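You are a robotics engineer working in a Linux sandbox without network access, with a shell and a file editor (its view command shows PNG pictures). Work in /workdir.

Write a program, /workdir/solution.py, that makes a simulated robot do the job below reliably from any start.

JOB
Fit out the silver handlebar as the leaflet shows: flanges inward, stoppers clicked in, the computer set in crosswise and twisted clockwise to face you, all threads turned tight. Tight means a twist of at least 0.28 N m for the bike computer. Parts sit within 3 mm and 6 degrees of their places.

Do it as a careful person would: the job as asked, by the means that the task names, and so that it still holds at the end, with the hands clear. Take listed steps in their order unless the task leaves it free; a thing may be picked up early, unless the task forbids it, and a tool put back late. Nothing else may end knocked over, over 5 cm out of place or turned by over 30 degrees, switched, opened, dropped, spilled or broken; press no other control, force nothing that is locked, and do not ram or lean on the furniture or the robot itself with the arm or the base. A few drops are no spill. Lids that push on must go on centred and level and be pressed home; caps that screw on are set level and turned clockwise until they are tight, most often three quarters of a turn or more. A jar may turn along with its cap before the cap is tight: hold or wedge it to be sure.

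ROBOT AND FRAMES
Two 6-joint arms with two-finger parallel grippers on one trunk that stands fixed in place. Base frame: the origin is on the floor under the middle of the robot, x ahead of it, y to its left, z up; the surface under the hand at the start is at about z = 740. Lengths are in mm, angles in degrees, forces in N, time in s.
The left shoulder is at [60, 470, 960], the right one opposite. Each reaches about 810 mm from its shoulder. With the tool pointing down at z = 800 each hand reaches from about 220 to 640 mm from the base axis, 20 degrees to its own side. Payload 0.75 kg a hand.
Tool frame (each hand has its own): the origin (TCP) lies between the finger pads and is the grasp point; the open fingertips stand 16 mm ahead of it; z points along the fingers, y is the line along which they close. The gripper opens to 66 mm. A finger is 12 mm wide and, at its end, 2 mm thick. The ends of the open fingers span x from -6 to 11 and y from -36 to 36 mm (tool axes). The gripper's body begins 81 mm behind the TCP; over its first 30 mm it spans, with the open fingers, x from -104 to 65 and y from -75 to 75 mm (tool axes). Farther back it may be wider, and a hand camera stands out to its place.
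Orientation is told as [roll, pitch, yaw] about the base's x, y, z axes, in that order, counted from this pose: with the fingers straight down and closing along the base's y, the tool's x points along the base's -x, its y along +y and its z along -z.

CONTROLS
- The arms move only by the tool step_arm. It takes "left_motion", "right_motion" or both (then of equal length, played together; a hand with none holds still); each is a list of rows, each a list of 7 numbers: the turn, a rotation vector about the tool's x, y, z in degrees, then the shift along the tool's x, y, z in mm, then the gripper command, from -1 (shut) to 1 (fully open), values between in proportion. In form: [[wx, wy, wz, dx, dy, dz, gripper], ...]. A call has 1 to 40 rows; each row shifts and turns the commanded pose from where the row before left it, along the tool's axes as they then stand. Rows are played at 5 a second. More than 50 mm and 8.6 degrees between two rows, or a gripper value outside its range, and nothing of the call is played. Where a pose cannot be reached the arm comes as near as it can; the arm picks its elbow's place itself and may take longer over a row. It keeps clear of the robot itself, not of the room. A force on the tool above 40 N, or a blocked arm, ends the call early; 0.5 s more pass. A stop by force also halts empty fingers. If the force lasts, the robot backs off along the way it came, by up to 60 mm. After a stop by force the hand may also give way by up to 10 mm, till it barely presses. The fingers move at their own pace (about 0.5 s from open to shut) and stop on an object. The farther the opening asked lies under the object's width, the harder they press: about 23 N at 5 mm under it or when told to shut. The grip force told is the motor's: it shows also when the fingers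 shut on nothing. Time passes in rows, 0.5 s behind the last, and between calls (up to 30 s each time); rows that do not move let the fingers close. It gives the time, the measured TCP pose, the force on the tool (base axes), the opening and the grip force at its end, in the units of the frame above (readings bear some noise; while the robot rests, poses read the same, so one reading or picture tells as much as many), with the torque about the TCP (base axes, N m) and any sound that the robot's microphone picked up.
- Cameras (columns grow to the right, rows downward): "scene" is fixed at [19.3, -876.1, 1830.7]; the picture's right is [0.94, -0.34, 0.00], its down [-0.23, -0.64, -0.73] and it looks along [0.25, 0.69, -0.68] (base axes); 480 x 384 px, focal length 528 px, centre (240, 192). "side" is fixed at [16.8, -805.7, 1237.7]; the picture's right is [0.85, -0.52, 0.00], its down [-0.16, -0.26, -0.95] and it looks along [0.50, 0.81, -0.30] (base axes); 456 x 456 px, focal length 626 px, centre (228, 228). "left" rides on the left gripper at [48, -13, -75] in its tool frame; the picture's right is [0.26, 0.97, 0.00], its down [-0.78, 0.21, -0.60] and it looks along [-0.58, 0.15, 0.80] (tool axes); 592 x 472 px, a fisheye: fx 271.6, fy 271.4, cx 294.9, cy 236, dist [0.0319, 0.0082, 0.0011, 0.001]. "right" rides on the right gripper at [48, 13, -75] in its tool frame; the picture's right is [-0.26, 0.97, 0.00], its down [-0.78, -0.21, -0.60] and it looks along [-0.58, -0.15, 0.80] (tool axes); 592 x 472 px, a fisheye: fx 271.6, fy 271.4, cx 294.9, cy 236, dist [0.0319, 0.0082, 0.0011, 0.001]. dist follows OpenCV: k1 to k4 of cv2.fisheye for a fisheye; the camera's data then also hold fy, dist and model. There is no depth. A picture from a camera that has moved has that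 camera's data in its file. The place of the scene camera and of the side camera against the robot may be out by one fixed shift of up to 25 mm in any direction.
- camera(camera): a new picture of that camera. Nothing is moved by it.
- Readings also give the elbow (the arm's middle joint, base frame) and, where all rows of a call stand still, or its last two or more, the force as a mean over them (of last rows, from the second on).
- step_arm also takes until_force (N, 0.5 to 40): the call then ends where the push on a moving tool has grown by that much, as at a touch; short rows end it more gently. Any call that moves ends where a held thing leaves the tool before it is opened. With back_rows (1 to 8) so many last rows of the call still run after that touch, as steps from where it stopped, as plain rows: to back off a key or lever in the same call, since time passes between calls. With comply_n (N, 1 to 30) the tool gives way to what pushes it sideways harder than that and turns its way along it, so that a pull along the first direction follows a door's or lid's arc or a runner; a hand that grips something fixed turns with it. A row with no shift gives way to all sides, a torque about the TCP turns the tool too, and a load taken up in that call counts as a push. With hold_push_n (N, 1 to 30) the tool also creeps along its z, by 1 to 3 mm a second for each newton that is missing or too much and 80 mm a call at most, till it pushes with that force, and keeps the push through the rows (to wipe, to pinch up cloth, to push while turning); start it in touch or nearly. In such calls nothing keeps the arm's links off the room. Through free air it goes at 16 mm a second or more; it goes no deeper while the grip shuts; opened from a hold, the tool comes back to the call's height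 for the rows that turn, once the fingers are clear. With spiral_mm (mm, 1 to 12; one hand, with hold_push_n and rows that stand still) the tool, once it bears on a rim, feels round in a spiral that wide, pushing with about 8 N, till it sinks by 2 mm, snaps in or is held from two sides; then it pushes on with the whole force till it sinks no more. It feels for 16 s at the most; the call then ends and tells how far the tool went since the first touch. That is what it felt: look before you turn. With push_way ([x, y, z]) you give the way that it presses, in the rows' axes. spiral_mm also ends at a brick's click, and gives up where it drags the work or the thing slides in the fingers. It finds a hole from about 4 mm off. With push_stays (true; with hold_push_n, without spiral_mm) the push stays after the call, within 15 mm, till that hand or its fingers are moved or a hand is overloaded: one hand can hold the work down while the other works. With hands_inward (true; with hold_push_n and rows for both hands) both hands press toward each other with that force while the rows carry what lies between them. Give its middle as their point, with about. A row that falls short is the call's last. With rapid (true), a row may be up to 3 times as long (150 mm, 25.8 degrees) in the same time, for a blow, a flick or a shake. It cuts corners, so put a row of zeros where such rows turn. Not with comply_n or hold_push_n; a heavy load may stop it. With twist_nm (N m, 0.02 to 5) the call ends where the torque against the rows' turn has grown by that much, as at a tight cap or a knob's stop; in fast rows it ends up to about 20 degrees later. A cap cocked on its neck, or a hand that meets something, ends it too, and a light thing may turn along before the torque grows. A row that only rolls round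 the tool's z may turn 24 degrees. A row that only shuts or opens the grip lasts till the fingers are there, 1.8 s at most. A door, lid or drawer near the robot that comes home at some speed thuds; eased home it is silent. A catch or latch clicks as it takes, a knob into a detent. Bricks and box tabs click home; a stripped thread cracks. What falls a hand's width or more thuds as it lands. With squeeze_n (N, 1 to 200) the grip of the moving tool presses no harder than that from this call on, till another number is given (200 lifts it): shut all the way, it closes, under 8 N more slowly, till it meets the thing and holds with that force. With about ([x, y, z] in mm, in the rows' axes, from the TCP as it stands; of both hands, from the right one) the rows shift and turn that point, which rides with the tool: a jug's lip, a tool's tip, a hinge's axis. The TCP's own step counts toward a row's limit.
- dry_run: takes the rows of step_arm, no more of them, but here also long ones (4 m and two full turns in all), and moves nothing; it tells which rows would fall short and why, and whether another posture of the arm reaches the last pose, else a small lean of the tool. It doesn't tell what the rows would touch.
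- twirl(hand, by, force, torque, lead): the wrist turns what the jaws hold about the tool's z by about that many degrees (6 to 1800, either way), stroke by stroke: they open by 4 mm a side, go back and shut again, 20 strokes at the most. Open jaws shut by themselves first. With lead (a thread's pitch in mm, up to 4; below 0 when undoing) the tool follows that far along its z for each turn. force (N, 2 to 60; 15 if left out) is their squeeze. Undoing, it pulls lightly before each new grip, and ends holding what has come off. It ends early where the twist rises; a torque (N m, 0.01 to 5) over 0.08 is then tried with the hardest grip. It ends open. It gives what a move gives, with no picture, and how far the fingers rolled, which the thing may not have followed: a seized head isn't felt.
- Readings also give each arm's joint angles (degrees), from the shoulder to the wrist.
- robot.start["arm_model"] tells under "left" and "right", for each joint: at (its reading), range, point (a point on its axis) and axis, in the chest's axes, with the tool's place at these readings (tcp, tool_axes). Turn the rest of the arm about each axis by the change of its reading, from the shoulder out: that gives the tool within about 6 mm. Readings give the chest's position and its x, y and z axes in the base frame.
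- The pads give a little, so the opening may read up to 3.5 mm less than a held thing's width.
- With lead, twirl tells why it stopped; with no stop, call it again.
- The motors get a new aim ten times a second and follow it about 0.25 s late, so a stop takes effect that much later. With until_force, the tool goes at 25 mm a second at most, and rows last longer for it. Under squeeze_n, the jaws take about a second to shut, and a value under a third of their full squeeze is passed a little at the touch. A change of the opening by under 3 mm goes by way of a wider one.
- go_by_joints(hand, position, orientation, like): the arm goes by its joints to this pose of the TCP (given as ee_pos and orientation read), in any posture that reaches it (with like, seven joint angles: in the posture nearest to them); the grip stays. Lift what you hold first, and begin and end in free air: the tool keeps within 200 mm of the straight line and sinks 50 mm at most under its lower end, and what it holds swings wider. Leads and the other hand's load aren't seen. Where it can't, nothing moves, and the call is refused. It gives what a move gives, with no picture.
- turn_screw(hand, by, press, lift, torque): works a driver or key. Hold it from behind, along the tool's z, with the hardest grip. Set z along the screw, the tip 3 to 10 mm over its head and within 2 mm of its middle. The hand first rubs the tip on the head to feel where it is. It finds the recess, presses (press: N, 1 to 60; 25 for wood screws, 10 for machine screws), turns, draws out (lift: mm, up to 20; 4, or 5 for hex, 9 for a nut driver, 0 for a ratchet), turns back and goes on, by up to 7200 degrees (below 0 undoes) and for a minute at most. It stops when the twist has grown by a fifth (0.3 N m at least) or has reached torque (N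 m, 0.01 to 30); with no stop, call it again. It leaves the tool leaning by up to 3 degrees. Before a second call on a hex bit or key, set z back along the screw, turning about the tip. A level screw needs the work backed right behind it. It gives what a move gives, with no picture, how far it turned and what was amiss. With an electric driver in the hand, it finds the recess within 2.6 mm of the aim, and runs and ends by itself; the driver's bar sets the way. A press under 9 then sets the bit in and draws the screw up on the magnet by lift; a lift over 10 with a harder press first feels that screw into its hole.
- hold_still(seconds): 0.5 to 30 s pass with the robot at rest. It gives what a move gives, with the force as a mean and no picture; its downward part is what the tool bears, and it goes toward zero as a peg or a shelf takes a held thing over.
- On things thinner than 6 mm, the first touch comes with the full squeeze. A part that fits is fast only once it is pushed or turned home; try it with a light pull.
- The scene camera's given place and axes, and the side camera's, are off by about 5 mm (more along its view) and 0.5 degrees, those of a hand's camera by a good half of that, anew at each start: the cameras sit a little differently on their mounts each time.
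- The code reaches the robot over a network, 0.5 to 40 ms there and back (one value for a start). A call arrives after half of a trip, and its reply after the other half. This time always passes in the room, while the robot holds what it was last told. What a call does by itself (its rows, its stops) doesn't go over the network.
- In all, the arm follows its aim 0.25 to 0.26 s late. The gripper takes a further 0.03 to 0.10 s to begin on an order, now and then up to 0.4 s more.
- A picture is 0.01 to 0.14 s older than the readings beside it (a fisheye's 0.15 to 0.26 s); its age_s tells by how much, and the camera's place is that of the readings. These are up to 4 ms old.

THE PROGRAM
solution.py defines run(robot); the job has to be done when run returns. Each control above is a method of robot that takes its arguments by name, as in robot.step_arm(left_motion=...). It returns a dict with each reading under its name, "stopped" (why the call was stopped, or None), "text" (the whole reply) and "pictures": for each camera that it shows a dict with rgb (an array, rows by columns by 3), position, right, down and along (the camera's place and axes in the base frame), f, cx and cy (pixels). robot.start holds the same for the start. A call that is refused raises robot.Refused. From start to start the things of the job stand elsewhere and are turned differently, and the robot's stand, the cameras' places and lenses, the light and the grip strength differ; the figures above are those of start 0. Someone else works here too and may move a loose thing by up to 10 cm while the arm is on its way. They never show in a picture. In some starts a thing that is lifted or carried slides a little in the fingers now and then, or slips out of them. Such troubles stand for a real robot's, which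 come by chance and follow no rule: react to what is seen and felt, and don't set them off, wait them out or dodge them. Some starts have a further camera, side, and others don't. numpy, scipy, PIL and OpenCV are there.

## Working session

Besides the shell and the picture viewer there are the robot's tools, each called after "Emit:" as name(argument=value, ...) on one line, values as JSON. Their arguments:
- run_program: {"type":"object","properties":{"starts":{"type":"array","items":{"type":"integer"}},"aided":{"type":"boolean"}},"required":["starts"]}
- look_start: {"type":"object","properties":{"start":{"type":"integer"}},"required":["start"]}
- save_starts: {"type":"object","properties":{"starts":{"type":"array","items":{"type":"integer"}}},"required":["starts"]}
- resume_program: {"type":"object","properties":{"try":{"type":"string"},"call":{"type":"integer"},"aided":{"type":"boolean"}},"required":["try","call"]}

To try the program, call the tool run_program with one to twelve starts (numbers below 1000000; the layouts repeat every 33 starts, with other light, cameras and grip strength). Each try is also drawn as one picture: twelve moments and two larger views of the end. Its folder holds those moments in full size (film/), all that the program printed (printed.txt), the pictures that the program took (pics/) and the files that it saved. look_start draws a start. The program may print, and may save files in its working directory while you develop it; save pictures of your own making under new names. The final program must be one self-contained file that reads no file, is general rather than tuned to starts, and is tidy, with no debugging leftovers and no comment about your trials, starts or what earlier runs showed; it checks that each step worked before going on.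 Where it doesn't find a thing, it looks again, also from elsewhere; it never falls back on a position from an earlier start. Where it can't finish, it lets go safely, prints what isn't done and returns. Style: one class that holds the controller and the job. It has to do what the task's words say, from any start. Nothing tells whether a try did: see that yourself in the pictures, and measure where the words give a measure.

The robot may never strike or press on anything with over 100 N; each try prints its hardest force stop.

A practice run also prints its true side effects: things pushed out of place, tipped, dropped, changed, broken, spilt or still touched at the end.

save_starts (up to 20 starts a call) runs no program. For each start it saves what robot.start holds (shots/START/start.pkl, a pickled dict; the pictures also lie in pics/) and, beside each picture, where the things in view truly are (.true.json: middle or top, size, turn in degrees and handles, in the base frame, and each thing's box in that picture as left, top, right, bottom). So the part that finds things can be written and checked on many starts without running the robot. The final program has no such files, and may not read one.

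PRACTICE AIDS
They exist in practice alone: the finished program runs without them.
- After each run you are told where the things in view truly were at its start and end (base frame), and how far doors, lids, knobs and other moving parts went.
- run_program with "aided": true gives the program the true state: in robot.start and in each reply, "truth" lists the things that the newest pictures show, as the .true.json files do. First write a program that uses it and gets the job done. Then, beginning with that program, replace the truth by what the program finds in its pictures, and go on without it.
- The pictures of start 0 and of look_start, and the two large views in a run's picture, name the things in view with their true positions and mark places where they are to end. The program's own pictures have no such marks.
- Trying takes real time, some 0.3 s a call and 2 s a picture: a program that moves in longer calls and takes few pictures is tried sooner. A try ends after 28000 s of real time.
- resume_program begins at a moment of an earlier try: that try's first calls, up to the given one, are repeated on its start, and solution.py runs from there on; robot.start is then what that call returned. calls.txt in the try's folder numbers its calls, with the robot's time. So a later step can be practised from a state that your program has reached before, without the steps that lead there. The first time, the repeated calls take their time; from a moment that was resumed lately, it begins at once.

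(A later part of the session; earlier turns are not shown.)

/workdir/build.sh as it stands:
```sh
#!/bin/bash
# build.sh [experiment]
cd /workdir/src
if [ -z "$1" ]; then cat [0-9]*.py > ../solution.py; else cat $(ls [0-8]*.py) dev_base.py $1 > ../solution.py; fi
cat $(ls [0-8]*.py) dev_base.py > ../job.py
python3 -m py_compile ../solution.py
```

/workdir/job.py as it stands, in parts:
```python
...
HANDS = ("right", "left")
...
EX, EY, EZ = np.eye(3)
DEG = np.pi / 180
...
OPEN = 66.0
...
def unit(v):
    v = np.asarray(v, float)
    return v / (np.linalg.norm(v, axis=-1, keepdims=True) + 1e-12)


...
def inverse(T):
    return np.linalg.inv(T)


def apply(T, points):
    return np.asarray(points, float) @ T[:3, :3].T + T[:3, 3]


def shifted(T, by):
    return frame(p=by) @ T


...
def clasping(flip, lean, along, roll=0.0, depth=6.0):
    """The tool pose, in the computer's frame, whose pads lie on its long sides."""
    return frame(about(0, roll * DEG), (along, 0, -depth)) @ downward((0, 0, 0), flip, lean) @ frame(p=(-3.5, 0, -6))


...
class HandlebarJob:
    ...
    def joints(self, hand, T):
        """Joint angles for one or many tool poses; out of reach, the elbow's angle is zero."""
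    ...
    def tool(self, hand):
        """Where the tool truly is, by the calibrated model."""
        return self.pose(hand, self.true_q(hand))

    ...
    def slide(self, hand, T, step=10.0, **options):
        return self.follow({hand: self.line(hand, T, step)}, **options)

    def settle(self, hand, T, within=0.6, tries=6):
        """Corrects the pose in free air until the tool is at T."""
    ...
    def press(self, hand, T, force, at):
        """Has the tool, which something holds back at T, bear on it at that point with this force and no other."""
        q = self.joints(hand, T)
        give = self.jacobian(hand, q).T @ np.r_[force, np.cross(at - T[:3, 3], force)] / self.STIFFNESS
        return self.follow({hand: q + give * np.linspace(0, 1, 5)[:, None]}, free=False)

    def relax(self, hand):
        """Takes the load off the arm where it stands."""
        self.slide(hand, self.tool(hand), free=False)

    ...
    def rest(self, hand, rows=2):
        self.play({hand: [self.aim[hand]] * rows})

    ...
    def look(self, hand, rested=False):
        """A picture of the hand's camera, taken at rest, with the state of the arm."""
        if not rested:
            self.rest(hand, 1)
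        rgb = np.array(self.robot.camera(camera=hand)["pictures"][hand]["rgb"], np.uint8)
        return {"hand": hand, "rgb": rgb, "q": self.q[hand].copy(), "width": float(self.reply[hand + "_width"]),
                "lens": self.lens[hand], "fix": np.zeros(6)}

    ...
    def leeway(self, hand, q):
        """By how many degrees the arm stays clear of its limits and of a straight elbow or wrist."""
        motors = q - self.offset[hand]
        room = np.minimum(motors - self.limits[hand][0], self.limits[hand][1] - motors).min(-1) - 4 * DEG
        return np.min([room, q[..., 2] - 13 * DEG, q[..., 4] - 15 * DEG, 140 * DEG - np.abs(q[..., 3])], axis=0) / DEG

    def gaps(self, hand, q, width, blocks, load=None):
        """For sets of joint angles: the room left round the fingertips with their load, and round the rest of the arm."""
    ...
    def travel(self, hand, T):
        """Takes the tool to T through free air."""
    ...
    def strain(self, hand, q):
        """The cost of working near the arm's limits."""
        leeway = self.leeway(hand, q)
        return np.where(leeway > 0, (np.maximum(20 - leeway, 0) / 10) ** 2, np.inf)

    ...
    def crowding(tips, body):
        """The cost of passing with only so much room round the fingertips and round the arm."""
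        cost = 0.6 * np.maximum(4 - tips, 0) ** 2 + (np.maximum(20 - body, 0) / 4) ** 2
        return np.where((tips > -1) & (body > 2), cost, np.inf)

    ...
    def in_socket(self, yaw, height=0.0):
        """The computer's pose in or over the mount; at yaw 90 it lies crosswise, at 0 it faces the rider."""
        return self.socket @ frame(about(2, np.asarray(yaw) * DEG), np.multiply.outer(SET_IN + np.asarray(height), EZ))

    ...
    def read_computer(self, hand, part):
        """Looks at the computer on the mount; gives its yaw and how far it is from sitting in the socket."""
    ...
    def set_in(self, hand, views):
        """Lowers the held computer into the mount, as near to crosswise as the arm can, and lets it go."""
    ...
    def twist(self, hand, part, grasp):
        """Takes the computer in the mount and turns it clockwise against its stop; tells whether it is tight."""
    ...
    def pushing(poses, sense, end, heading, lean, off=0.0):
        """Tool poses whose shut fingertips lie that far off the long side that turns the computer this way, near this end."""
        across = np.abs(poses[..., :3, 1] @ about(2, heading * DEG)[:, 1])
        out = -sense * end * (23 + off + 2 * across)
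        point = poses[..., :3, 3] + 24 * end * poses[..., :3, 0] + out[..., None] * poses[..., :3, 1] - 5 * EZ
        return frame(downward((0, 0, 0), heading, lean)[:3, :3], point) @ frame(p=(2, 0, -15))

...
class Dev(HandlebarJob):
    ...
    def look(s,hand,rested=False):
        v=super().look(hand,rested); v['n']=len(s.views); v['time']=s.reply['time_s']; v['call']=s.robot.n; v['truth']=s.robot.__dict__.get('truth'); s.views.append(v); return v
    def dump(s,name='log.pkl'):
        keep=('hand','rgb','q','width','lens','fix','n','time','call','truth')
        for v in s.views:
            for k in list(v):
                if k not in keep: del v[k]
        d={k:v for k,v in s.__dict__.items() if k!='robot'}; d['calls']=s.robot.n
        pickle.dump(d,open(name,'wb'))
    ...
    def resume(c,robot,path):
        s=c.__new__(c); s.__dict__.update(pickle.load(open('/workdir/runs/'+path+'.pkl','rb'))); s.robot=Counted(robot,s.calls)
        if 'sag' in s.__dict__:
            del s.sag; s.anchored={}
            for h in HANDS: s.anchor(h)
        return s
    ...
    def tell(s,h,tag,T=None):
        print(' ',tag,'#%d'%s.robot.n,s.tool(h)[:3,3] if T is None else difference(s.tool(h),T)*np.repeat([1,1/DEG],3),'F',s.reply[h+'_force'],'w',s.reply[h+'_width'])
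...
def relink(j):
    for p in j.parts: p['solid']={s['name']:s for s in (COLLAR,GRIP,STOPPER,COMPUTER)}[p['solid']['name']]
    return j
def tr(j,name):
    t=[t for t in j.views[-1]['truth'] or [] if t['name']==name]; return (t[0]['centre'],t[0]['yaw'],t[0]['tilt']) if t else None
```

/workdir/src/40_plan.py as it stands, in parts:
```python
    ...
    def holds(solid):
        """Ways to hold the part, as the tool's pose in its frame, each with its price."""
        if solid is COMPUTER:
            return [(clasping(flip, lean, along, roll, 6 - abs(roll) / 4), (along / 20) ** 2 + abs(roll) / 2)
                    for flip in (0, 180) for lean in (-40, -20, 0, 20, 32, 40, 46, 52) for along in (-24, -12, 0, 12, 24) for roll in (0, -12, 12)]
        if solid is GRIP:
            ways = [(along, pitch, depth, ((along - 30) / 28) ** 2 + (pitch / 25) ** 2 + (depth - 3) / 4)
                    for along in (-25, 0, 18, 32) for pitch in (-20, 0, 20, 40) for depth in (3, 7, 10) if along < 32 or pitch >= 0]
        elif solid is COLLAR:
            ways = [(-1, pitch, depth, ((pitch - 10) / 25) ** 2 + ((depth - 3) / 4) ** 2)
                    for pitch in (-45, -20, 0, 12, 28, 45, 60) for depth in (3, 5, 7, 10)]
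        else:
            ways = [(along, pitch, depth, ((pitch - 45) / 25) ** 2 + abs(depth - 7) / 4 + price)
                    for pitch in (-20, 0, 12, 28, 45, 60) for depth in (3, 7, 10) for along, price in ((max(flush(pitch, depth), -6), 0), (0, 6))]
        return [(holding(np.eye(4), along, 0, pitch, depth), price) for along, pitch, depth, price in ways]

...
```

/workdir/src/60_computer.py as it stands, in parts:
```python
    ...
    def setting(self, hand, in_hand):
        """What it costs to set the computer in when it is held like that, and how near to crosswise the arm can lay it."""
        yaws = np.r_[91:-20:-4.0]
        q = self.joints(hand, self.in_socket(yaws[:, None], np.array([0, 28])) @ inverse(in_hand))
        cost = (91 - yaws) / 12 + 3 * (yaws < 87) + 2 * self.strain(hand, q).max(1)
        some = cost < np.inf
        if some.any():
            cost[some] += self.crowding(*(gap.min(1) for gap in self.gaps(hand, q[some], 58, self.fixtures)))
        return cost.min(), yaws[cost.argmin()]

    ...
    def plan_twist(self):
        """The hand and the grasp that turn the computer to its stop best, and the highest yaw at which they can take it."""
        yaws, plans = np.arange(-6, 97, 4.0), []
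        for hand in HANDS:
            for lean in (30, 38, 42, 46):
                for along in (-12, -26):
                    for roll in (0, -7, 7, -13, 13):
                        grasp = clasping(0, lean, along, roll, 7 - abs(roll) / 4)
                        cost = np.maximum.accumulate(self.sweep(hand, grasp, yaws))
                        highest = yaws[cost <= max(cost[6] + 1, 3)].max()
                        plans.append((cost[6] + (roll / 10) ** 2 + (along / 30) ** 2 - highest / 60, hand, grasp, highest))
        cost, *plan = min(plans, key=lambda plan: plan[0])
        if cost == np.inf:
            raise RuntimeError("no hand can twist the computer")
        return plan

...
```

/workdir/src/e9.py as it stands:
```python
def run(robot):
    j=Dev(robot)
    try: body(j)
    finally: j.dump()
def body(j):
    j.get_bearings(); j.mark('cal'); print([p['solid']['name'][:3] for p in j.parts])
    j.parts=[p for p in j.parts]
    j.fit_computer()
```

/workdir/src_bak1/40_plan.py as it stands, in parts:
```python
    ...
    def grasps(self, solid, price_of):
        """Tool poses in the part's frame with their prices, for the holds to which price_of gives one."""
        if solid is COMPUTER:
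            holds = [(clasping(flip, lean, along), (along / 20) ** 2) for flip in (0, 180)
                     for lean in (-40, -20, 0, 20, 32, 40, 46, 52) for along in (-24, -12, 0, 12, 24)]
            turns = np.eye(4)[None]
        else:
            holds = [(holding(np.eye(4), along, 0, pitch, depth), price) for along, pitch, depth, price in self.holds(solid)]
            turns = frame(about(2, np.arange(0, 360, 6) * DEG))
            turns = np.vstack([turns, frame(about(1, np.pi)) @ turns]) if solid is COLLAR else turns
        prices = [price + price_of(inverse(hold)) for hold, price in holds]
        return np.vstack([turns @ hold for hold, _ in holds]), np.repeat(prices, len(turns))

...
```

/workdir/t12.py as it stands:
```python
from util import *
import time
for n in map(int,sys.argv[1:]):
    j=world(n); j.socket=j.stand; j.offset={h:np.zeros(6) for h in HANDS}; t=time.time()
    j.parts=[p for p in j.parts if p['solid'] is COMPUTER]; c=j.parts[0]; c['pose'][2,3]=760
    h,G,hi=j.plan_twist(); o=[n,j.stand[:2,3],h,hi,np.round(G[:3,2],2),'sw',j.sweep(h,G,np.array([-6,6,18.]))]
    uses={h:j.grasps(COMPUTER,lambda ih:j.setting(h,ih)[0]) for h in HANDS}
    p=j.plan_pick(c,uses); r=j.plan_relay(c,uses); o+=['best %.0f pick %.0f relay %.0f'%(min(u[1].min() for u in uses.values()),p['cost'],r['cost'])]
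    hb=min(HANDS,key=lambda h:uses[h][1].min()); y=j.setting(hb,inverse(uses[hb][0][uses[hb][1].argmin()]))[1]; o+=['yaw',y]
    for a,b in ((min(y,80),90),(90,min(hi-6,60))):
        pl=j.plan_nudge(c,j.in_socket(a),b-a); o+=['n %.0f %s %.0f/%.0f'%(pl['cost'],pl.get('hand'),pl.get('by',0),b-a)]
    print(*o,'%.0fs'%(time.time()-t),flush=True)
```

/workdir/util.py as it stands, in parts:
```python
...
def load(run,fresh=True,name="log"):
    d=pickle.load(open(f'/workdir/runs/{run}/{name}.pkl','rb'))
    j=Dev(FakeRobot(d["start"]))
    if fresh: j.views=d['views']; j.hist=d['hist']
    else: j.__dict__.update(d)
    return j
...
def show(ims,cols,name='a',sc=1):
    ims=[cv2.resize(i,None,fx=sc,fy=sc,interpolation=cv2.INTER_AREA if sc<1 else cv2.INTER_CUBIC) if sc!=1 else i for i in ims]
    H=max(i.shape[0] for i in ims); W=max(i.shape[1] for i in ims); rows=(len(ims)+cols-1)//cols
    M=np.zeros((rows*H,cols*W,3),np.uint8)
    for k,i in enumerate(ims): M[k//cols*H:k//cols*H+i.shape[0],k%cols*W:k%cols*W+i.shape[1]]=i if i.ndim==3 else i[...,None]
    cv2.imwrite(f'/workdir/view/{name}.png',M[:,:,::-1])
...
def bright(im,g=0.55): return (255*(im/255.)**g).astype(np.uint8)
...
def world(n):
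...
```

```bash
cd /workdir; cat > ed.py <<'E'
def sub(f,a,b):
    s=open('/workdir/src/'+f).read(); assert s.count(a)==1,(f,a,s.count(a)); open('/workdir/src/'+f,'w').write(s.replace(a,b))
def between(f,a,b,new):
    s=open('/workdir/src/'+f).read(); i=s.index(a); k=s.index(b,i+1) if b else len(s); open('/workdir/src/'+f,'w').write(s[:i]+new+s[k:])
E
python3 - <<'E'
from ed import *
sub('40_plan.py','''[(clasping(flip, lean, along, roll, 6 - abs(roll) / 4), (along / 20) ** 2 + abs(roll) / 2)
                    for flip in (0, 180) for lean in (-40, -20, 0, 20, 32, 40, 46, 52) for along in (-24, -12, 0, 12, 24) for roll in (0, -12, 12)]''','''[(clasping(flip, lean, along), (along / 20) ** 2) for flip in (0, 180)
                    for lean in (-40, -20, 0, 20, 32, 40, 46, 52) for along in (-24, -12, 0, 12, 24)]''')
sub('60_computer.py','''                for along in (-12, -26):
                    for roll in (0, -7, 7, -13, 13):''','''                for along in (-12, -20, -26):
                    for roll in (0, -7, 7, -13, 13, -16, 16):''')
sub('60_computer.py','max(cost[6] + 1, 3)','max(cost[4] + 1, 3)')
sub('60_computer.py','plans.append((cost[6] + (roll / 10) ** 2 + (along / 30) ** 2 - highest / 60','plans.append((cost[4] + (roll / 10) ** 2 + (along / 30) ** 2 - highest / 60')
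E
./build.sh e9.py; (python3 t12.py 0 3 4 12 11 > o1.txt &  python3 t12.py 5 8 2 1 13 > o2.txt; wait); cat o1.txt o2.txt
```

```text
0 [670.  85.] left 10.0 [ 0.67 -0.17 -0.72] sw [0.36 1.83  inf] best 14 pick inf relay 14 yaw -17.0 n 9 left 74/107 n 4 left -74/-86 6s
3 [620.  85.] left 18.0 [ 0.62 -0.1  -0.78] sw [0.01 0.29 1.85] best 12 pick inf relay 12 yaw -1.0 n 5 left 73/91 n 2 left -72/-78 7s
4 [620.  35.] left 10.0 [ 0.67 -0.17 -0.72] sw [0.17 1.59  inf] best 14 pick inf relay inf yaw 63.0 n 1 left 27/27 n 4 left -74/-86 0s
12 [670. -65.] right 38.0 [ 0.67  0.2  -0.71] sw [3.6  1.22 0.92] best 10 pick inf relay 10 yaw 47.0 n 2 right 43/43 n 11 right -29/-58 7s
11 [ 670. -115.] right 58.0 [ 0.67  0.09 -0.74] sw [1.35 0.29 0.09] best 8 pick inf relay 8 yaw 51.0 n 1 right 39/39 n 2 right -38/-38 13s
5 [620. -15.] right 54.0 [ 0.67  0.2  -0.71] sw [2.83 0.76 0.39] best 8 pick inf relay 9 yaw 59.0 n 1 right 31/31 n 1 left -42/-42 3s
8 [620. -65.] right 70.0 [ 0.67  0.09 -0.74] sw [1.01 0.11 0.01] best 6 pick 11 relay 6 yaw 75.0 n 0 right 15/15 n 1 right -30/-30 19s
2 [ 620. -115.] right 54.0 [ 0.62  0.   -0.79] sw [0.14 0.   0.  ] best 7 pick 8 relay 7 yaw 43.0 n 0 right 47/47 n 1 right -42/-42 9s
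1 [570. -15.] right 82.0 [ 0.67  0.09 -0.74] sw [1.22 0.12 0.  ] best 3 pick inf relay 5 yaw 87.0 n 0 right 10/10 n 0 left -30/-30 7s
13 [ 570. -115.] right 82.0 [ 0.5   0.   -0.87] sw [0. 0. 0.] best 5 pick inf relay inf yaw 67.0 n 0 right 23/23 n 0 right -30/-30 1s
```

```bash
cd /workdir; cat > t13.py <<'E'
from util import *
for n in (1,13,2,8,5,4,3,11,12,0):
    j=world(n); j.socket=j.stand; j.offset={h:np.zeros(6) for h in HANDS}; print(n,j.stand[:2,3])
    for yaw in (90,75,60,45):
        R=[]
        for h in HANDS:
          for flip in (0,180):
            for lean in range(20,66,4):
                for along in (-24,-12,0,12,24):
                    G=clasping(flip,lean,along); q=j.joints(h,j.in_socket(yaw,np.array([0,20]))@G); lw=j.leeway(h,q).min()
                    if lw>0:
                        g=np.array(j.gaps(h,q,58,j.fixtures)).min(1); R.append((round(float(j.strain(h,q).max()+j.crowding(*g)),1),h,flip,lean,along,round(lw),g,q[0]/DEG))
        R.sort(key=lambda r:r[0])
        if R and R[0][0]<99:
            print('  ',yaw,*R[0])
            if R[0][0]<4: break
E
python3 t13.py
```

```text
1 [570. -15.]
   90 1.0 right 0 56 -24 10 [ 5.61 22.01] [ 27.23  67.12  36.35  58.29  60.05 -86.31]
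13 [ 570. -115.]
   90 16.9 right 0 20 -24 11 [0.93 7.07] [ 27.37  63.79  28.03  18.01  79.23 -64.63]
   75 0.5 right 0 20 -24 20 [ 7.14 17.23] [ 28.77  57.34  40.21  15.34  69.02 -50.05]
2 [ 620. -115.]
   60 2.0 right 0 28 -24 18 [ 2.86 15.65] [ 26.81  59.76  37.84  17.34  59.59 -38.99]
8 [620. -65.]
   90 7.9 right 0 60 -24 0 [ 6.01 12.  ] [ 20.08  76.92  19.25  60.24  69.56 -85.25]
   75 0.4 right 0 48 -24 14 [10.08 19.45] [ 24.67  63.48  39.08  46.12  52.52 -71.22]
5 [620. -15.]
   75 5.8 right 0 48 -24 6 [ 6.38 12.27] [ 29.09  71.58  23.25  40.58  55.14 -60.71]
   60 1.5 right 0 40 -24 10 [12.09 17.03] [ 33.69  67.2   28.07  21.87  49.9  -35.25]
4 [620.  35.]
   75 11.5 right 0 60 -24 1 [6.45 8.92] [ 31.51  76.79  19.5   54.31  47.21 -68.78]
   60 5.2 right 0 48 -24 5 [10.99 13.11] [ 36.82  72.25  21.94  25.35  43.1  -35.07]
   45 5.2 right 0 44 -24 5 [ 7.82 13.22] [41.23 71.66 21.14  3.82 43.32 -5.5 ]
3 [620.  85.]
   45 17.9 right 0 56 -24 1 [4.53 4.81] [44.67 76.06 18.64  0.56 29.3  -0.68]
11 [ 670. -115.]
   75 7.1 right 0 52 -24 5 [ 6.38 11.22] [ 17.51  72.32  23.88  49.56  60.83 -73.78]
   60 1.3 right 0 40 -24 11 [12.09 17.03] [ 22.61  66.01  30.38  28.99  53.64 -48.53]
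12 [670. -65.]
   75 10.6 right 0 60 -24 0 [7.26 9.73] [ 20.75  77.28  18.53  57.59  56.36 -75.88]
   60 3.6 right 0 48 -12 5 [ 8.96 15.52] [ 26.56  72.54  21.36  33.22  48.38 -47.35]
0 [670.  85.]
```

```bash
cd /workdir; python3 - <<'E'
from ed import *
sub('40_plan.py','(-40, -20, 0, 20, 32, 40, 46, 52)','(-40, -20, 0, 20, 28, 36, 43, 49, 55)')
sub('60_computer.py','cost = (91 - yaws) / 12 + 3 * (yaws < 87) + 2 * self.strain(hand, q).max(1)','cost = (91 - yaws) / 8 + 3 * (yaws < 90) + self.strain(hand, q).max(1)')
E
./build.sh e9.py
```

```text
(no output)
```

Emit:
run_program(starts=[22,28], aided=true)

```text
start 22: the program crashed; ended at 108 s after 68 calls; force stops 0; side effects: hb computer on the floor; picture: runs/020_start22/film.png
truly, at the start (base frame, mm): lock collar middle [441.0, 285.0, 772.0], turned -154.0 degrees; lock collar middle [526.0, 117.0, 772.0], turned 27.0 degrees; flanged grip middle [484.0, 201.0, 772.0], turned 22.0 degrees; lock collar middle [437.0, -203.0, 772.0], turned -174.0 degrees; lock collar middle [461.0, -389.0, 772.0], turned 7.0 degrees; flanged grip middle [449.0, -296.0, 772.0], turned 3.0 degrees; bar end stopper middle [348.0, 110.0, 753.0], turned -38.0 degrees; bar end stopper middle [403.0, -531.0, 753.0], turned -138.0 degrees; bike computer middle [432.0, -57.0, 750.0], turned -41.0 degrees; left grip rest middle [501.0, 168.0, 756.0], turned -63.0 degrees; right grip rest middle [454.0, -333.0, 756.0], turned -83.0 degrees
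truly, at the end (base frame, mm): lock collar middle [441.0, 285.0, 772.0], turned -154.0 degrees; lock collar middle [526.0, 117.0, 772.0], turned 27.0 degrees; flanged grip middle [484.0, 201.0, 772.0], turned 22.0 degrees; lock collar middle [437.0, -203.0, 772.0], turned -174.0 degrees; lock collar middle [461.0, -389.0, 772.0], turned 7.0 degrees; flanged grip middle [449.0, -296.0, 772.0], turned 3.0 degrees; bar end stopper middle [348.0, 110.0, 753.0], turned -38.0 degrees; bar end stopper middle [403.0, -531.0, 753.0], turned -138.0 degrees; bike computer middle [260.0, -359.0, 10.0], turned 48.0 degrees; right grip rest middle [454.0, -333.0, 756.0], turned -83.0 degrees; cassette lockring middle [398.0, 572.0, 765.0], turned -90.0 degrees; finned pad middle [500.0, -661.0, 771.0], turned -90.0 degrees; eleven tooth sprocket middle [398.0, 657.0, 766.0], turned -90.0 degrees; sprocket spacer middle [480.0, 592.0, 767.0], turned -90.0 degrees; pad board middle [500.0, -685.0, 752.0], turned -90.0 degrees; finned pad middle [500.0, -713.0, 771.0], turned -90.0 degrees
MARK cal call 41 t 36.2
['gri', 'gri', 'col', 'col', 'col', 'col', 'sto', 'sto', 'com']
  at #51 [-0.54 -1.02 -0.34 -0.22  0.09  0.02] F [-0.4, -0.7, 1.2] w 61.7
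Traceback (most recent call last):
  File "solution.py", line 1595, in run
    try: body(j)
         ~~~~^^^
  File "solution.py", line 1600, in body
    j.fit_computer()
    ~~~~~~~~~~~~~~^^
  File "solution.py", line 1532, in fit_computer
    self.pick(part, plan)
    ~~~~~~~~~^^^^^^^^^^^^
  File "solution.py", line 1088, in pick
    raise RuntimeError(f"the {name} is not where it was")
RuntimeError: the computer is not where it was

start 28: the program crashed; ended at 259 s after 167 calls; force stops 0; side effects: none; picture: runs/020_start28/film.png
truly, at the start (base frame, mm): lock collar middle [284.0, 338.0, 772.0], turned -173.0 degrees; lock collar middle [310.0, 152.0, 772.0], turned 8.0 degrees; flanged grip middle [297.0, 245.0, 772.0], turned 4.0 degrees; lock collar middle [308.0, -142.0, 772.0], turned -173.0 degrees; lock collar middle [336.0, -328.0, 772.0], turned 8.0 degrees; flanged grip middle [322.0, -235.0, 772.0], turned 4.0 degrees; bar end stopper middle [418.0, 36.0, 761.0], turned -66.0 degrees; bar end stopper middle [423.0, -390.0, 753.0], turned 61.0 degrees; bike computer middle [313.0, -51.0, 750.0], turned -35.0 degrees; left grip rest middle [302.0, 208.0, 756.0], turned -82.0 degrees; right grip rest middle [327.0, -272.0, 756.0], turned -81.0 degrees; handlebar leaflet middle [654.0, 18.0, 873.0], turned -102.0 degrees
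truly, at the end (base frame, mm): lock collar middle [284.0, 338.0, 772.0], turned -173.0 degrees; lock collar middle [310.0, 152.0, 772.0], turned 8.0 degrees; flanged grip middle [297.0, 245.0, 772.0], turned 4.0 degrees; lock collar middle [308.0, -142.0, 772.0], turned -173.0 degrees; lock collar middle [336.0, -328.0, 772.0], turned 8.0 degrees; flanged grip middle [322.0, -235.0, 772.0], turned 4.0 degrees; bar end stopper middle [418.0, 36.0, 761.0], turned -66.0 degrees; bar end stopper middle [423.0, -390.0, 753.0], turned 61.0 degrees; bike computer middle [568.0, -15.0, 888.0], turned -12.0 degrees; handlebar leaflet middle [654.0, 18.0, 873.0], turned -102.0 degrees; cassette lockring middle [298.0, 672.0, 765.0], turned -90.0 degrees; sprocket spacer middle [380.0, 692.0, 767.0], turned -90.0 degrees; right grip rest middle [327.0, -272.0, 756.0], turned -81.0 degrees; eleven tooth sprocket middle [298.0, 757.0, 766.0], turned -90.0 degrees; sprocket spacer middle [380.0, 764.0, 767.0], turned -90.0 degrees; left grip rest middle [302.0, 208.0, 756.0], turned -82.0 degrees
758)}
  pushed #122 [-3.67  6.69  4.82  0.38 -0.54  0.52] F [1.1, 5.1, 3.2] w 0.0
  read 77.9 [-0.39  0.03  0.07] [0.28 0.44] 1.0 ([568.0, -15.0, 888.0], -12.0, 0)
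  nudge {'cost': np.float64(0.23589043394965845), 'hand': 'right', 'how': (np.float64(1.0), -1, np.float64(11.83474316127272), 36), 'by': np.float64(12.148304565242327)}
  pushed #130 [-5.16  6.5   0.42  0.16 -0.28  0.59] F [1.7, 5.2, 1.0] w 0.2
  read 77.8 [-0.67  0.08 -0.05] [0.31 0.37] 1.0 ([568.0, -15.0, 888.0], -12.0, 0)
  nudge {'cost': np.float64(0.23649140671226884), 'hand': 'right', 'how': (np.float64(1.0), -1, np.float64(11.83474316127272), 36), 'by': np.float64(12.17921914068532)}
  pushed #138 [-5.67  5.03 -1.08 -0.    0.2   0.54] F [-1.0, 0.6, -0.3] w 0.0
  read 77.8 [-0.69 -0.26 -0.03] [0.28 0.4 ] 1.0 ([568.0, -15.0, 888.0], -12.0, 0)
  nudge {'cost': np.float64(0.23618567951958386), 'hand': 'right', 'how': (np.float64(1.0), -1, np.float64(11.83474316127272), 36), 'by': np.float64(12.163497175768697)}
  pushed #146 [-4.36  6.39  3.62  0.36 -0.45  0.71] F [0.4, 3.4, 3.0] w 0.1
  read 77.9 [-0.44  0.03  0.09] [0.29 0.36] 1.0 ([568.0, -15.0, 888.0], -12.0, 0)
  nudge {'cost': np.float64(0.23442363703914176), 'hand': 'right', 'how': (np.float64(1.0), -1, np.float64(11.83474316127272), 36), 'by': np.float64(12.072685459888746)}
  pushed #154 [-5.15  6.71  0.13  0.38 -0.14  0.77] F [1.5, 5.0, -0.1] w 0.2
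  read 77.9 [-0.4  -0.05  0.14] [0.21 0.45] 1.0 ([568.0, -15.0, 888.0], -12.0, 0)
  nudge {'cost': np.float64(0.2346582396880546), 'hand': 'right', 'how': (np.float64(1.0), -1, np.float64(11.83474316127272), 36), 'by': np.float64(12.08479600256787)}
  pushed #162 [-3.58  5.8   4.62  0.26 -0.36  0.56] F [0.6, 4.1, 3.5] w 0.0
  read 77.9 [-0.74  0.01  0.04] [0.26 0.41] 1.0 ([568.0, -15.0, 888.0], -12.0, 0)
Traceback (most recent call last):
  File "solution.py", line 1595, in run
    try: body(j)
         ~~~~^^^
  File "solution.py", line 1600, in body
    j.fit_computer()
    ~~~~~~~~~~~~~~^^
  File "solution.py", line 1537, in fit_computer
    self.turn_to(part, 88.5, 96, 90)
    ~~~~~~~~~~~~^^^^^^^^^^^^^^^^^^^^
  File "solution.py", line 1519, in turn_to
    raise RuntimeError("the computer does not turn in the mount")
RuntimeError: the computer does not turn in the mount
```

View /workdir/runs/020_start22/film.png

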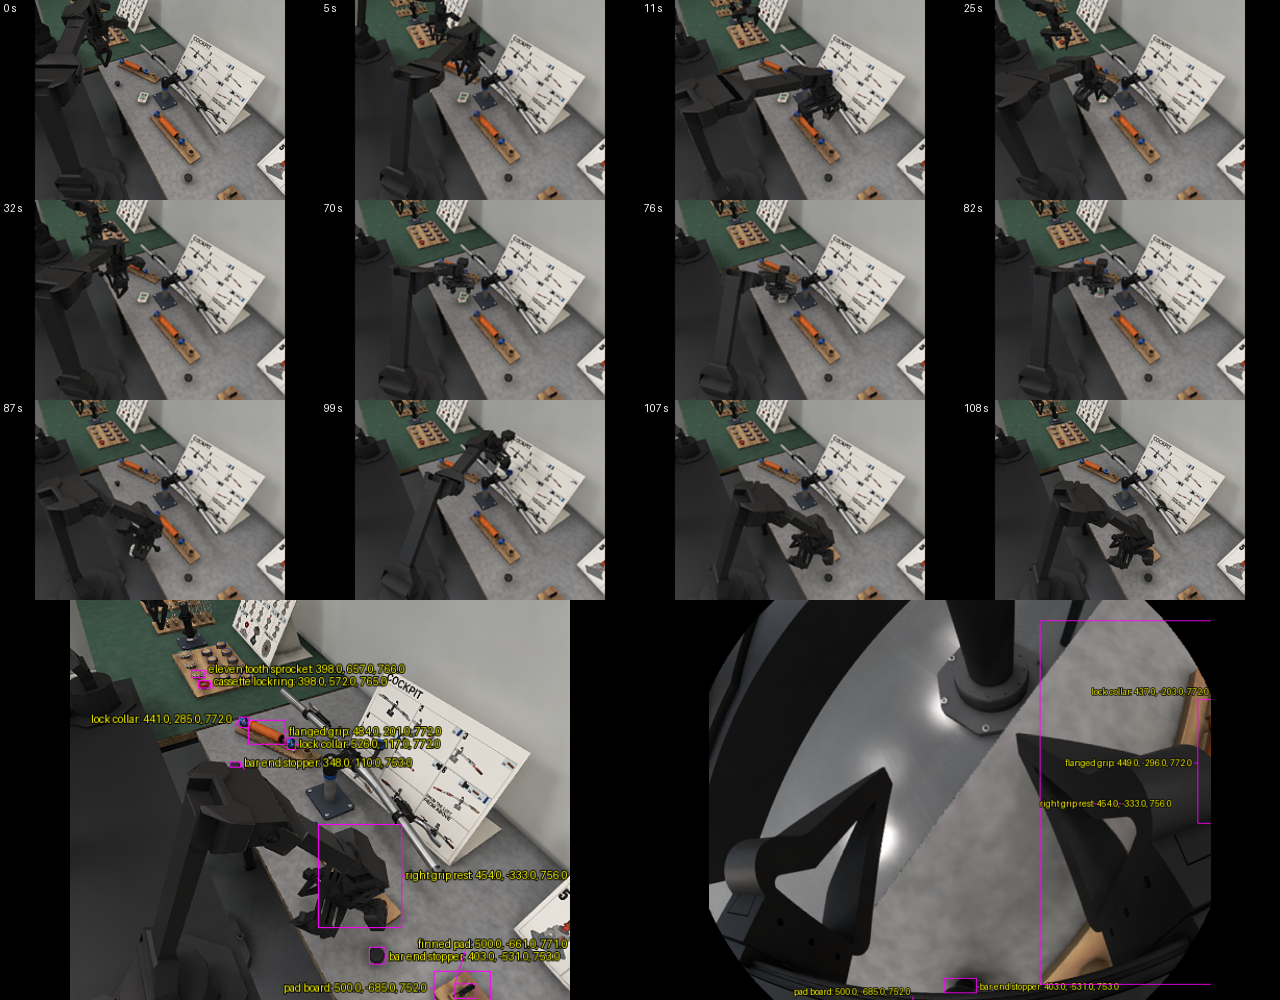

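```bash
cd /workdir; head -24 runs/020_start28/printed.txt | cut -c1-200; wc -l solution.py job.py; sed -n 1,5p job.py; grep -c '' src/*.py
```

```text
MARK cal call 41 t 36.0
['gri', 'gri', 'col', 'col', 'col', 'col', 'sto', 'sto', 'com']
  at #51 [-0.77 -0.44 -0.24 -0.26  0.08  0.09] F [0.1, 1.0, -1.4] w 62.2
  at #72 [-0.24 -0.39 -0.57 -0.18  0.58 -0.15] F [-2.1, -2.9, 1.5] w 62.0
MARK held call 75 t 112.3
  over #80 [-0.15 -0.04  0.08  0.    0.24 -0.15] F [-1.5, -1.3, -0.7] w 45.0
  in #81 [ 0.46 -0.12 -0.5   0.24 -0.32  0.22] F [-0.8, -3.4, 3.8] w 45.0
  read 75.4 [-0.44 -0.15  0.15] [0.12 0.54] 1.0 ([568.0, -15.0, 888.0], -15.0, 0)
MARK set call 87 t 130.4
  nudge {'cost': np.float64(0.286589800957765), 'hand': 'right', 'how': (np.float64(1.0), -1, np.float64(11.83474316127272), 36), 'by': np.float64(14.631069416029504)}
  pushed #90 [-5.46  7.1   3.22  0.34 -0.35  0.71] F [0.0, 3.8, 3.5] w 0.0
  read 76.8 [-0.46  0.05  0.  ] [0.27 0.33] 1.0 ([568.0, -15.0, 888.0], -13.0, 0)
  nudge {'cost': np.float64(0.2564207543034394), 'hand': 'right', 'how': (np.float64(1.0), -1, np.float64(11.83474316127272), 36), 'by': np.float64(13.183030534213216)}
  pushed #98 [-5.35  5.81 -1.68  0.13 -0.08  0.59] F [1.5, 4.9, 0.0] w 0.0
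  read 77.8 [-0.54 -0.13  0.09] [0.27 0.45] 1.0 ([568.0, -15.0, 888.0], -12.0, 0)
  nudge {'cost': np.float64(0.23598566045092115), 'hand': 'right', 'how': (np.float64(1.0), -1, np.float64(11.83474316127272), 36), 'by': np.float64(12.153205724884486)}
  pushed #106 [-5.26  6.12 -0.48  0.19  0.03  0.56] F [0.7, 2.8, -0.8] w 0.0
  read 77.8 [-0.6  -0.18  0.1 ] [0.27 0.44] 1.0 ([568.0, -15.0, 888.0], -12.0, 0)
  nudge {'cost': np.float64(0.23631764181607764), 'hand': 'right', 'how': (np.float64(1.0), -1, np.float64(11.83474316127272), 36), 'by': np.float64(12.17028456011893)}
  pushed #114 [-4.67  6.9   3.32  0.18 -0.38  0.8 ] F [0.2, 4.1, 4.1] w 0.1
  read 77.9 [-0.66 -0.26  0.02] [0.29 0.43] 1.0 ([568.0, -15.0, 888.0], -12.0, 0)
  nudge {'cost': np.float64(0.23550160773819195), 'hand': 'right', 'how': (np.float64(1.0), -1, np.float64(11.83474316127272), 36), 'by': np.float64(12.128282012140758)}
  pushed #122 [-3.67  6.69  4.82  0.38 -0.54  0.52] F [1.1, 5.1, 3.2] w 0.0
  read 77.9 [-0.39  0.03  0.07] [0.28 0.44] 1.0 ([568.0, -15.0, 888.0], -12.0, 0)
  1600 solution.py
  1592 job.py
  3192 total
"""Fits out the handlebar: collar, grip, collar and stopper on each side, then the computer."""
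import cv2
import numpy as np
from scipy.ndimage import gaussian_filter, gaussian_filter1d, label, maximum_filter, maximum_filter1d, minimum_filter1d
from scipy.sparse.csgraph import dijkstra
src/00_head.py:132
src/05_shapes.py:79
src/06_room.py:76
src/10_arm.py:215
src/20_calib.py:96
src/30_vision.py:102
src/35_find.py:94
src/40_plan.py:210
src/45_survey.py:59
src/50_pick.py:95
src/55_bar.py:147
src/60_computer.py:238
src/dev_base.py:49
src/e1.py:29
src/e2.py:24
src/e3.py:37
src/e4.py:11
src/e5.py:35
src/e6.py:20
src/e7.py:32
src/e8.py:19
src/e9.py:8
src/ex_lib.py:35
```

```bash
cd /workdir; cat runs/019_start28/printed.txt | cut -c1-200; cat > src/e10.py <<'E'
def run(robot):
    j=relink(Dev.resume(robot,'020_start28/held'))
    try: body(j)
    finally: j.dump()
def body(j):
    h='right'; part=j.held[h]; j.rest(h)
    j.set_in(h,[]); j.read_computer(h,part)
    pose=j.in_socket(part['yaw']); how=(1,-1,5,36)
    j.opening[h]=0; T=j.pushing(pose,*how,8)
    j.travel(h,shifted(T,25*unit(EZ-T[:3,2]))); j.slide(h,T,5); j.slide(h,j.pushing(pose,*how,0),2)
    n=-pose[:3,1]
    for F in (2,4,6,9,12,16):
        T=j.tool(h); j.press(h,T,F*n,apply(T,(-2,0,15))); j.tell(h,'F%d'%F,T); j.look(h); print(tr(j,'bike computer'),j.heard)
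        if np.linalg.norm((j.tool(h)-T)[:3,3])>5: break
    j.relax(h); j.slide(h,shifted(j.tool(h),[-25,0,25])); j.opening[h]=OPEN; j.read_computer(h,part)
E
./build.sh e10.py
```

```text
in 75 [ 1.7  1.8 18.5] [-0.4 -1.3 74.9] F [1.1, -0.4, 6.1] Tq [0.08, 0.09, 0.01] ([570.0, -10.0, 891.0], -16.0, 1) 
turned [ 1.7  2.5 18.9] [-0.1 -1.6 50.3] F [4.9, 4.2, 2.3] Tq [0.06, 0.02, 0.01] ([571.0, -10.0, 891.0], -40.0, 0) 
pull [-0.3 -0.5 22.7] [-0.   0.4 49.9] F [-0.3, -0.2, -3.2] Tq [-0.02, -0.07, 0.02] ([569.0, -14.0, 894.0], -41.0, 1) 
5 [ 1.   2.4 18.5] [ 0.5 -1.1  5.3] F [-3.3, -3.0, 0.9] Tq [0.09, 0.01, 0.07] ([571.0, -12.0, 891.0], -86.0, 0) 
-2 [ 1.1  1.3 18.8] [ 0.6 -1.  -1.5] F [-4.5, -6.2, 2.2] Tq [0.01, -0.05, 0.04] ([571.0, -14.0, 891.0], -92.0, 0) 
-6 [ 1.8 -0.  18.7] [ 0.4 -1.1 -5.9] F [-3.4, -7.8, 2.1] Tq [0.01, -0.12, 0.02] ([572.0, -15.0, 891.0], -97.0, 0) 
back [ 1.1  0.4 19.1] [-0.6 -0.8 80.1] F [-5.5, -3.7, 1.6] Tq [-0.02, -0.08, -0.05] ([570.0, -12.0, 891.0], -11.0, 1) 
pull [ 0.7 -1.6 26.5] [-0.   0.3 79.8] F [-0.7, -0.2, -3.8] Tq [0.03, -0.08, -0.01] ([569.0, -14.0, 898.0], -11.0, 1) 
in 55 [ 0.  -0.9 16. ] [-0.1 -0.6 54.9] F [-4.6, -3.0, 4.3] Tq [-0.13, 0.09, -0.01] ([568.0, -15.0, 888.0], -36.0, 0) 
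turned [-0.4 -0.2 15.9] [ 0.1 -0.6 30.1] F [-5.9, -6.8, 3.4] Tq [-0.13, 0.11, 0.06] ([568.0, -15.0, 888.0], -60.0, 0) 
pull [-1.1 -0.3 16.4] [-0.   0.4 30.5] F [12.2, 10.3, -18.2] Tq [0.23, -0.22, 0.07] ([568.0, -15.0, 888.0], -60.0, 0) 
5 [-0.2 -0.  15.4] [ 0.2 -0.4  5.2] F [-5.3, -7.4, 1.0] Tq [0.1, -0.27, 0.08] ([568.0, -15.0, 887.0], -85.0, 0) 
-2 [-0.2 -0.1 15. ] [ 0.2 -0.4 -1.9] F [-7.0, -8.2, -0.2] Tq [0.1, -0.16, 0.08] ([568.0, -15.0, 887.0], -93.0, 0) 
-6 [-0.2  0.1 15. ] [ 0.2 -0.4 -5.7] F [-6.1, -7.9, 0.3] Tq [0.12, -0.14, 0.07] ([568.0, -15.0, 887.0], -96.0, 0) 
back [-0.3 -1.1 16.5] [-0.1 -0.2 59.7] F [-5.1, -2.7, -0.2] Tq [-0.01, -0.03, -0.06] ([568.0, -15.0, 888.0], -31.0, 0) 
pull [-0.6 -0.2 27.3] [ 0.3  0.3 60.1] F [0.1, -0.1, -3.3] Tq [0.02, -0.06, 0.0] ([567.0, -15.0, 899.0], -30.0, 1) 
```

Emit:
resume_program(try="020_start28", call=75, aided=true)

```text
start 28: the program ran to its end; ended at 154 s after 33 calls; force stops 0; side effects: none; picture: runs/021_start28/film.png
truly, at the start (base frame, mm): lock collar middle [284.0, 338.0, 772.0], turned -173.0 degrees; lock collar middle [310.0, 152.0, 772.0], turned 8.0 degrees; flanged grip middle [297.0, 245.0, 772.0], turned 4.0 degrees; lock collar middle [308.0, -142.0, 772.0], turned -173.0 degrees; lock collar middle [336.0, -328.0, 772.0], turned 8.0 degrees; flanged grip middle [322.0, -235.0, 772.0], turned 4.0 degrees; bar end stopper middle [418.0, 36.0, 761.0], turned -66.0 degrees; bar end stopper middle [423.0, -390.0, 753.0], turned 61.0 degrees; bike computer middle [313.0, -51.0, 750.0], turned -35.0 degrees; left grip rest middle [302.0, 208.0, 756.0], turned -82.0 degrees; right grip rest middle [327.0, -272.0, 756.0], turned -81.0 degrees; handlebar leaflet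 middle [654.0, 18.0, 873.0], turned -102.0 degrees
truly, at the end (base frame, mm): lock collar middle [284.0, 338.0, 772.0], turned -173.0 degrees; lock collar middle [310.0, 152.0, 772.0], turned 8.0 degrees; flanged grip middle [297.0, 245.0, 772.0], turned 4.0 degrees; lock collar middle [308.0, -142.0, 772.0], turned -173.0 degrees; lock collar middle [336.0, -328.0, 772.0], turned 8.0 degrees; flanged grip middle [322.0, -235.0, 772.0], turned 4.0 degrees; bar end stopper middle [418.0, 36.0, 761.0], turned -66.0 degrees; bar end stopper middle [423.0, -390.0, 753.0], turned 61.0 degrees; bike computer middle [568.0, -15.0, 888.0], turned -14.0 degrees; handlebar leaflet middle [654.0, 18.0, 873.0], turned -102.0 degrees; cassette lockring middle [298.0, 672.0, 765.0], turned -90.0 degrees; sprocket spacer middle [380.0, 692.0, 767.0], turned -90.0 degrees; sprocket spacer middle [450.0, 656.0, 767.0], turned -90.0 degrees; right grip rest middle [327.0, -272.0, 756.0], turned -81.0 degrees; eleven tooth sprocket middle [298.0, 757.0, 766.0], turned -90.0 degrees; sprocket spacer middle [450.0, 728.0, 767.0], turned -90.0 degrees
  over #84 [-0.76  0.67 -0.26  0.17  0.28 -0.03] F [9.0, 6.6, -1.1] w 45.1
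  in #85 [ 0.94 -0.31  0.25  0.54 -0.17 -0.12] F [4.3, 1.4, 5.0] w 45.4
  read 73.6 [-0.58  0.39 -0.08] [0.27 0.5 ] 1.0 ([568.0, -15.0, 888.0], -16.0, 0)
  F2 #95 [ 3.1  -1.93  1.1  -0.05 -0.41 -0.07] F [0.7, 4.0, 0.3] w 0.1
([568.0, -15.0, 888.0], -16.0, 0) 
  F4 #98 [ 2.3  -1.22  0.99 -0.06 -0.3  -0.16] F [-4.2, -0.9, -0.7] w 0.1
([568.0, -15.0, 888.0], -14.0, 0) 
  F6 #101 [ 3.7  -1.94  3.2   0.19 -0.59 -0.18] F [-2.7, 4.4, 1.1] w 0.1
([568.0, -15.0, 888.0], -14.0, 0) 
  read 76.2 [-0.49 -0.11  0.18] [0.09 0.51] 1.0 ([568.0, -15.0, 888.0], -14.0, 0)
```

```bash
cd /workdir; cat > t14.py <<'E'
from util import *
j=load('021_start28',False); V=j.views[-5:]
show([bright(v['rgb'],.7)[90:360,130:470] for v in V],3,sc=1.4)
for r,aim,q in j.hist[-16:]:
    T=inverse(j.in_socket(73.6))@j.pose('right',q['right']+j.offset['right']); print(apply(T,(-2,0,15)),r['right_force'],r['right_wrist_torque'])
E
python3 t14.py
```

```text
[14.62  1.83 19.47] [7.0, 4.6, -0.4] [0.03, -0.02, -0.03]
[-21.59  15.24  35.03] [8.0, 7.2, 0.0] [0.05, 0.02, 0.05]
[-21.86  15.03  35.03] [7.7, 6.9, 0.4] [0.04, -0.04, 0.09]
[-27.06  39.33  20.34] [4.5, 6.0, 0.1] [0.01, 0.02, 0.0]
[-24.53  33.91  -0.33] [-4.0, -5.8, -0.1] [-0.05, 0.07, -0.01]
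[-23.66  24.92   0.16] [-5.1, -5.8, -0.4] [-0.06, -0.01, -0.06]
[-24.61  21.31   1.33] [0.7, 4.0, 0.3] [-0.05, -0.02, -0.08]
[-24.59  21.32   1.33] [0.7, 4.1, 0.0] [-0.04, 0.05, -0.06]
[-25.12  18.7    2.38] [-4.2, -0.9, -0.7] [0.1, 0.08, 0.01]
[-25.31  18.23   2.68] [-5.2, -1.3, -0.3] [0.07, 0.03, 0.01]
[-26.07  14.02   5.99] [-2.7, 4.4, 1.1] [-0.08, 0.12, -0.04]
[-26.01  13.82   6.09] [-2.2, 4.6, 1.1] [-0.08, 0.12, -0.02]
[-25.99  13.83   6.09] [1.0, 3.1, 0.7] [0.02, 0.07, -0.04]
[-33.25  36.32  30.75] [5.3, 6.9, -0.5] [0.03, 0.04, 0.02]
[-23.11  14.26  37.46] [-7.3, -5.8, -1.6] [0.01, -0.03, -0.03]
[-22.75  14.18  37.47] [-6.7, -6.8, -1.8] [0.02, -0.04, -0.04]
```

View /workdir/view/a.png

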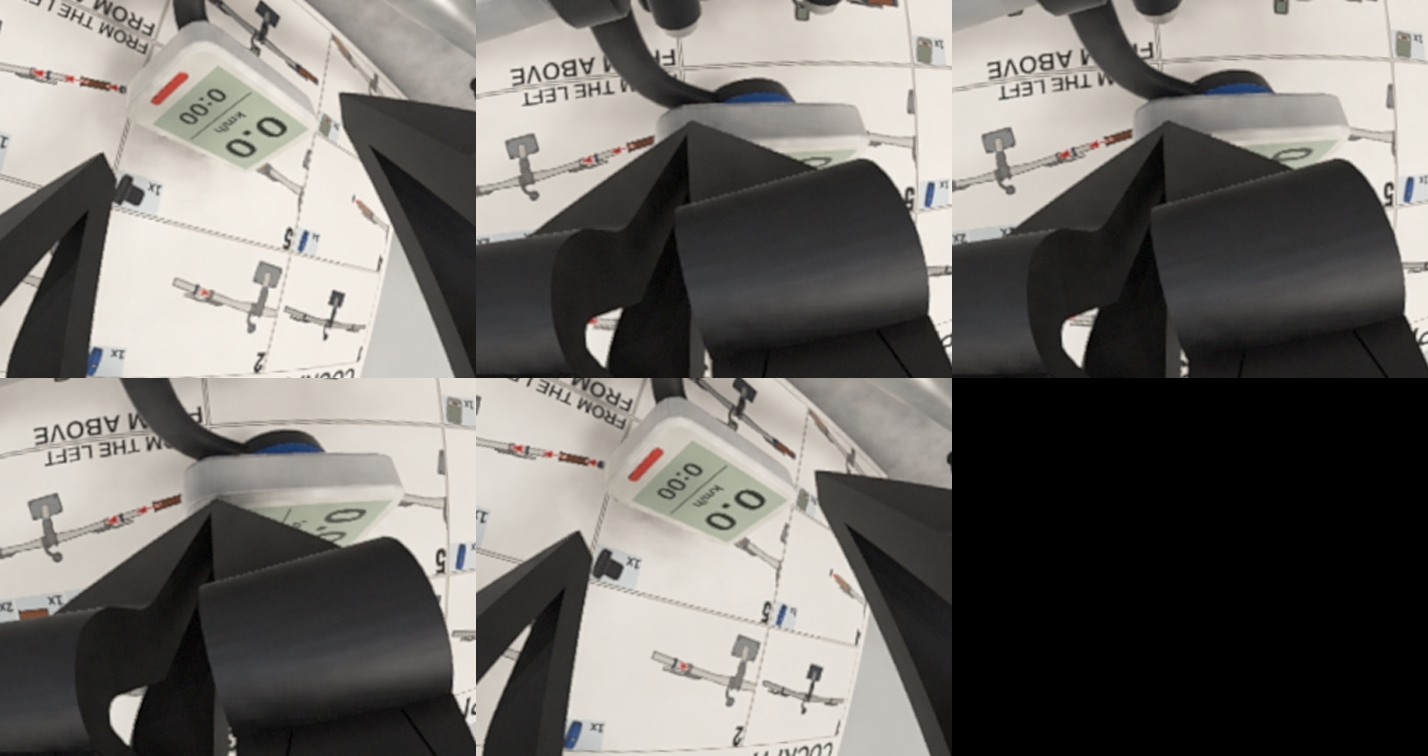

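```bash
cd /workdir; cat > src/e10.py <<'E'
def run(robot):
    j=relink(Dev.resume(robot,'020_start28/held'))
    try: body(j)
    finally: j.dump()
def body(j):
    h='right'; part=j.held[h]; j.rest(h); G=inverse(part['in_hand'])
    j.setting=lambda *a:(0,60.)
    j.set_in(h,[]); j.read_computer(h,part)
    pose=j.in_socket(part['yaw']); how=(1,-1,5,36)
    j.opening[h]=0; T=shifted(j.pushing(pose,*how,6),-3*EZ)
    j.travel(h,shifted(T,25*unit(EZ-T[:3,2]))); j.slide(h,T,5); j.settle(h,T); j.slide(h,shifted(j.pushing(pose,*how,0),-3*EZ),2)
    n=-pose[:3,1]
    for F in (1,2,3,4,5,6,8,10,12,15):
        T=j.tool(h); j.press(h,T,F*n,apply(T,(-2,0,15))); j.look(h); t=tr(j,'bike computer'); print(F,apply(inverse(pose)@j.tool(h),(-2,0,15)),j.reply[h+'_force'],t,j.heard)
        if t[1]>-3: break
    j.relax(h); j.slide(h,shifted(j.tool(h),[-15,0,0])); j.slide(h,shifted(j.tool(h),[-15,0,25])); j.opening[h]=OPEN; j.read_computer(h,part)
    part['yaw']=min(part['yaw'],85)
    print(j.twist(h,part,clasping(0,45,-15,0,6))); j.read_computer(h,part)
    del j.setting
E
./build.sh e10.py
```

```text
(no output)
```

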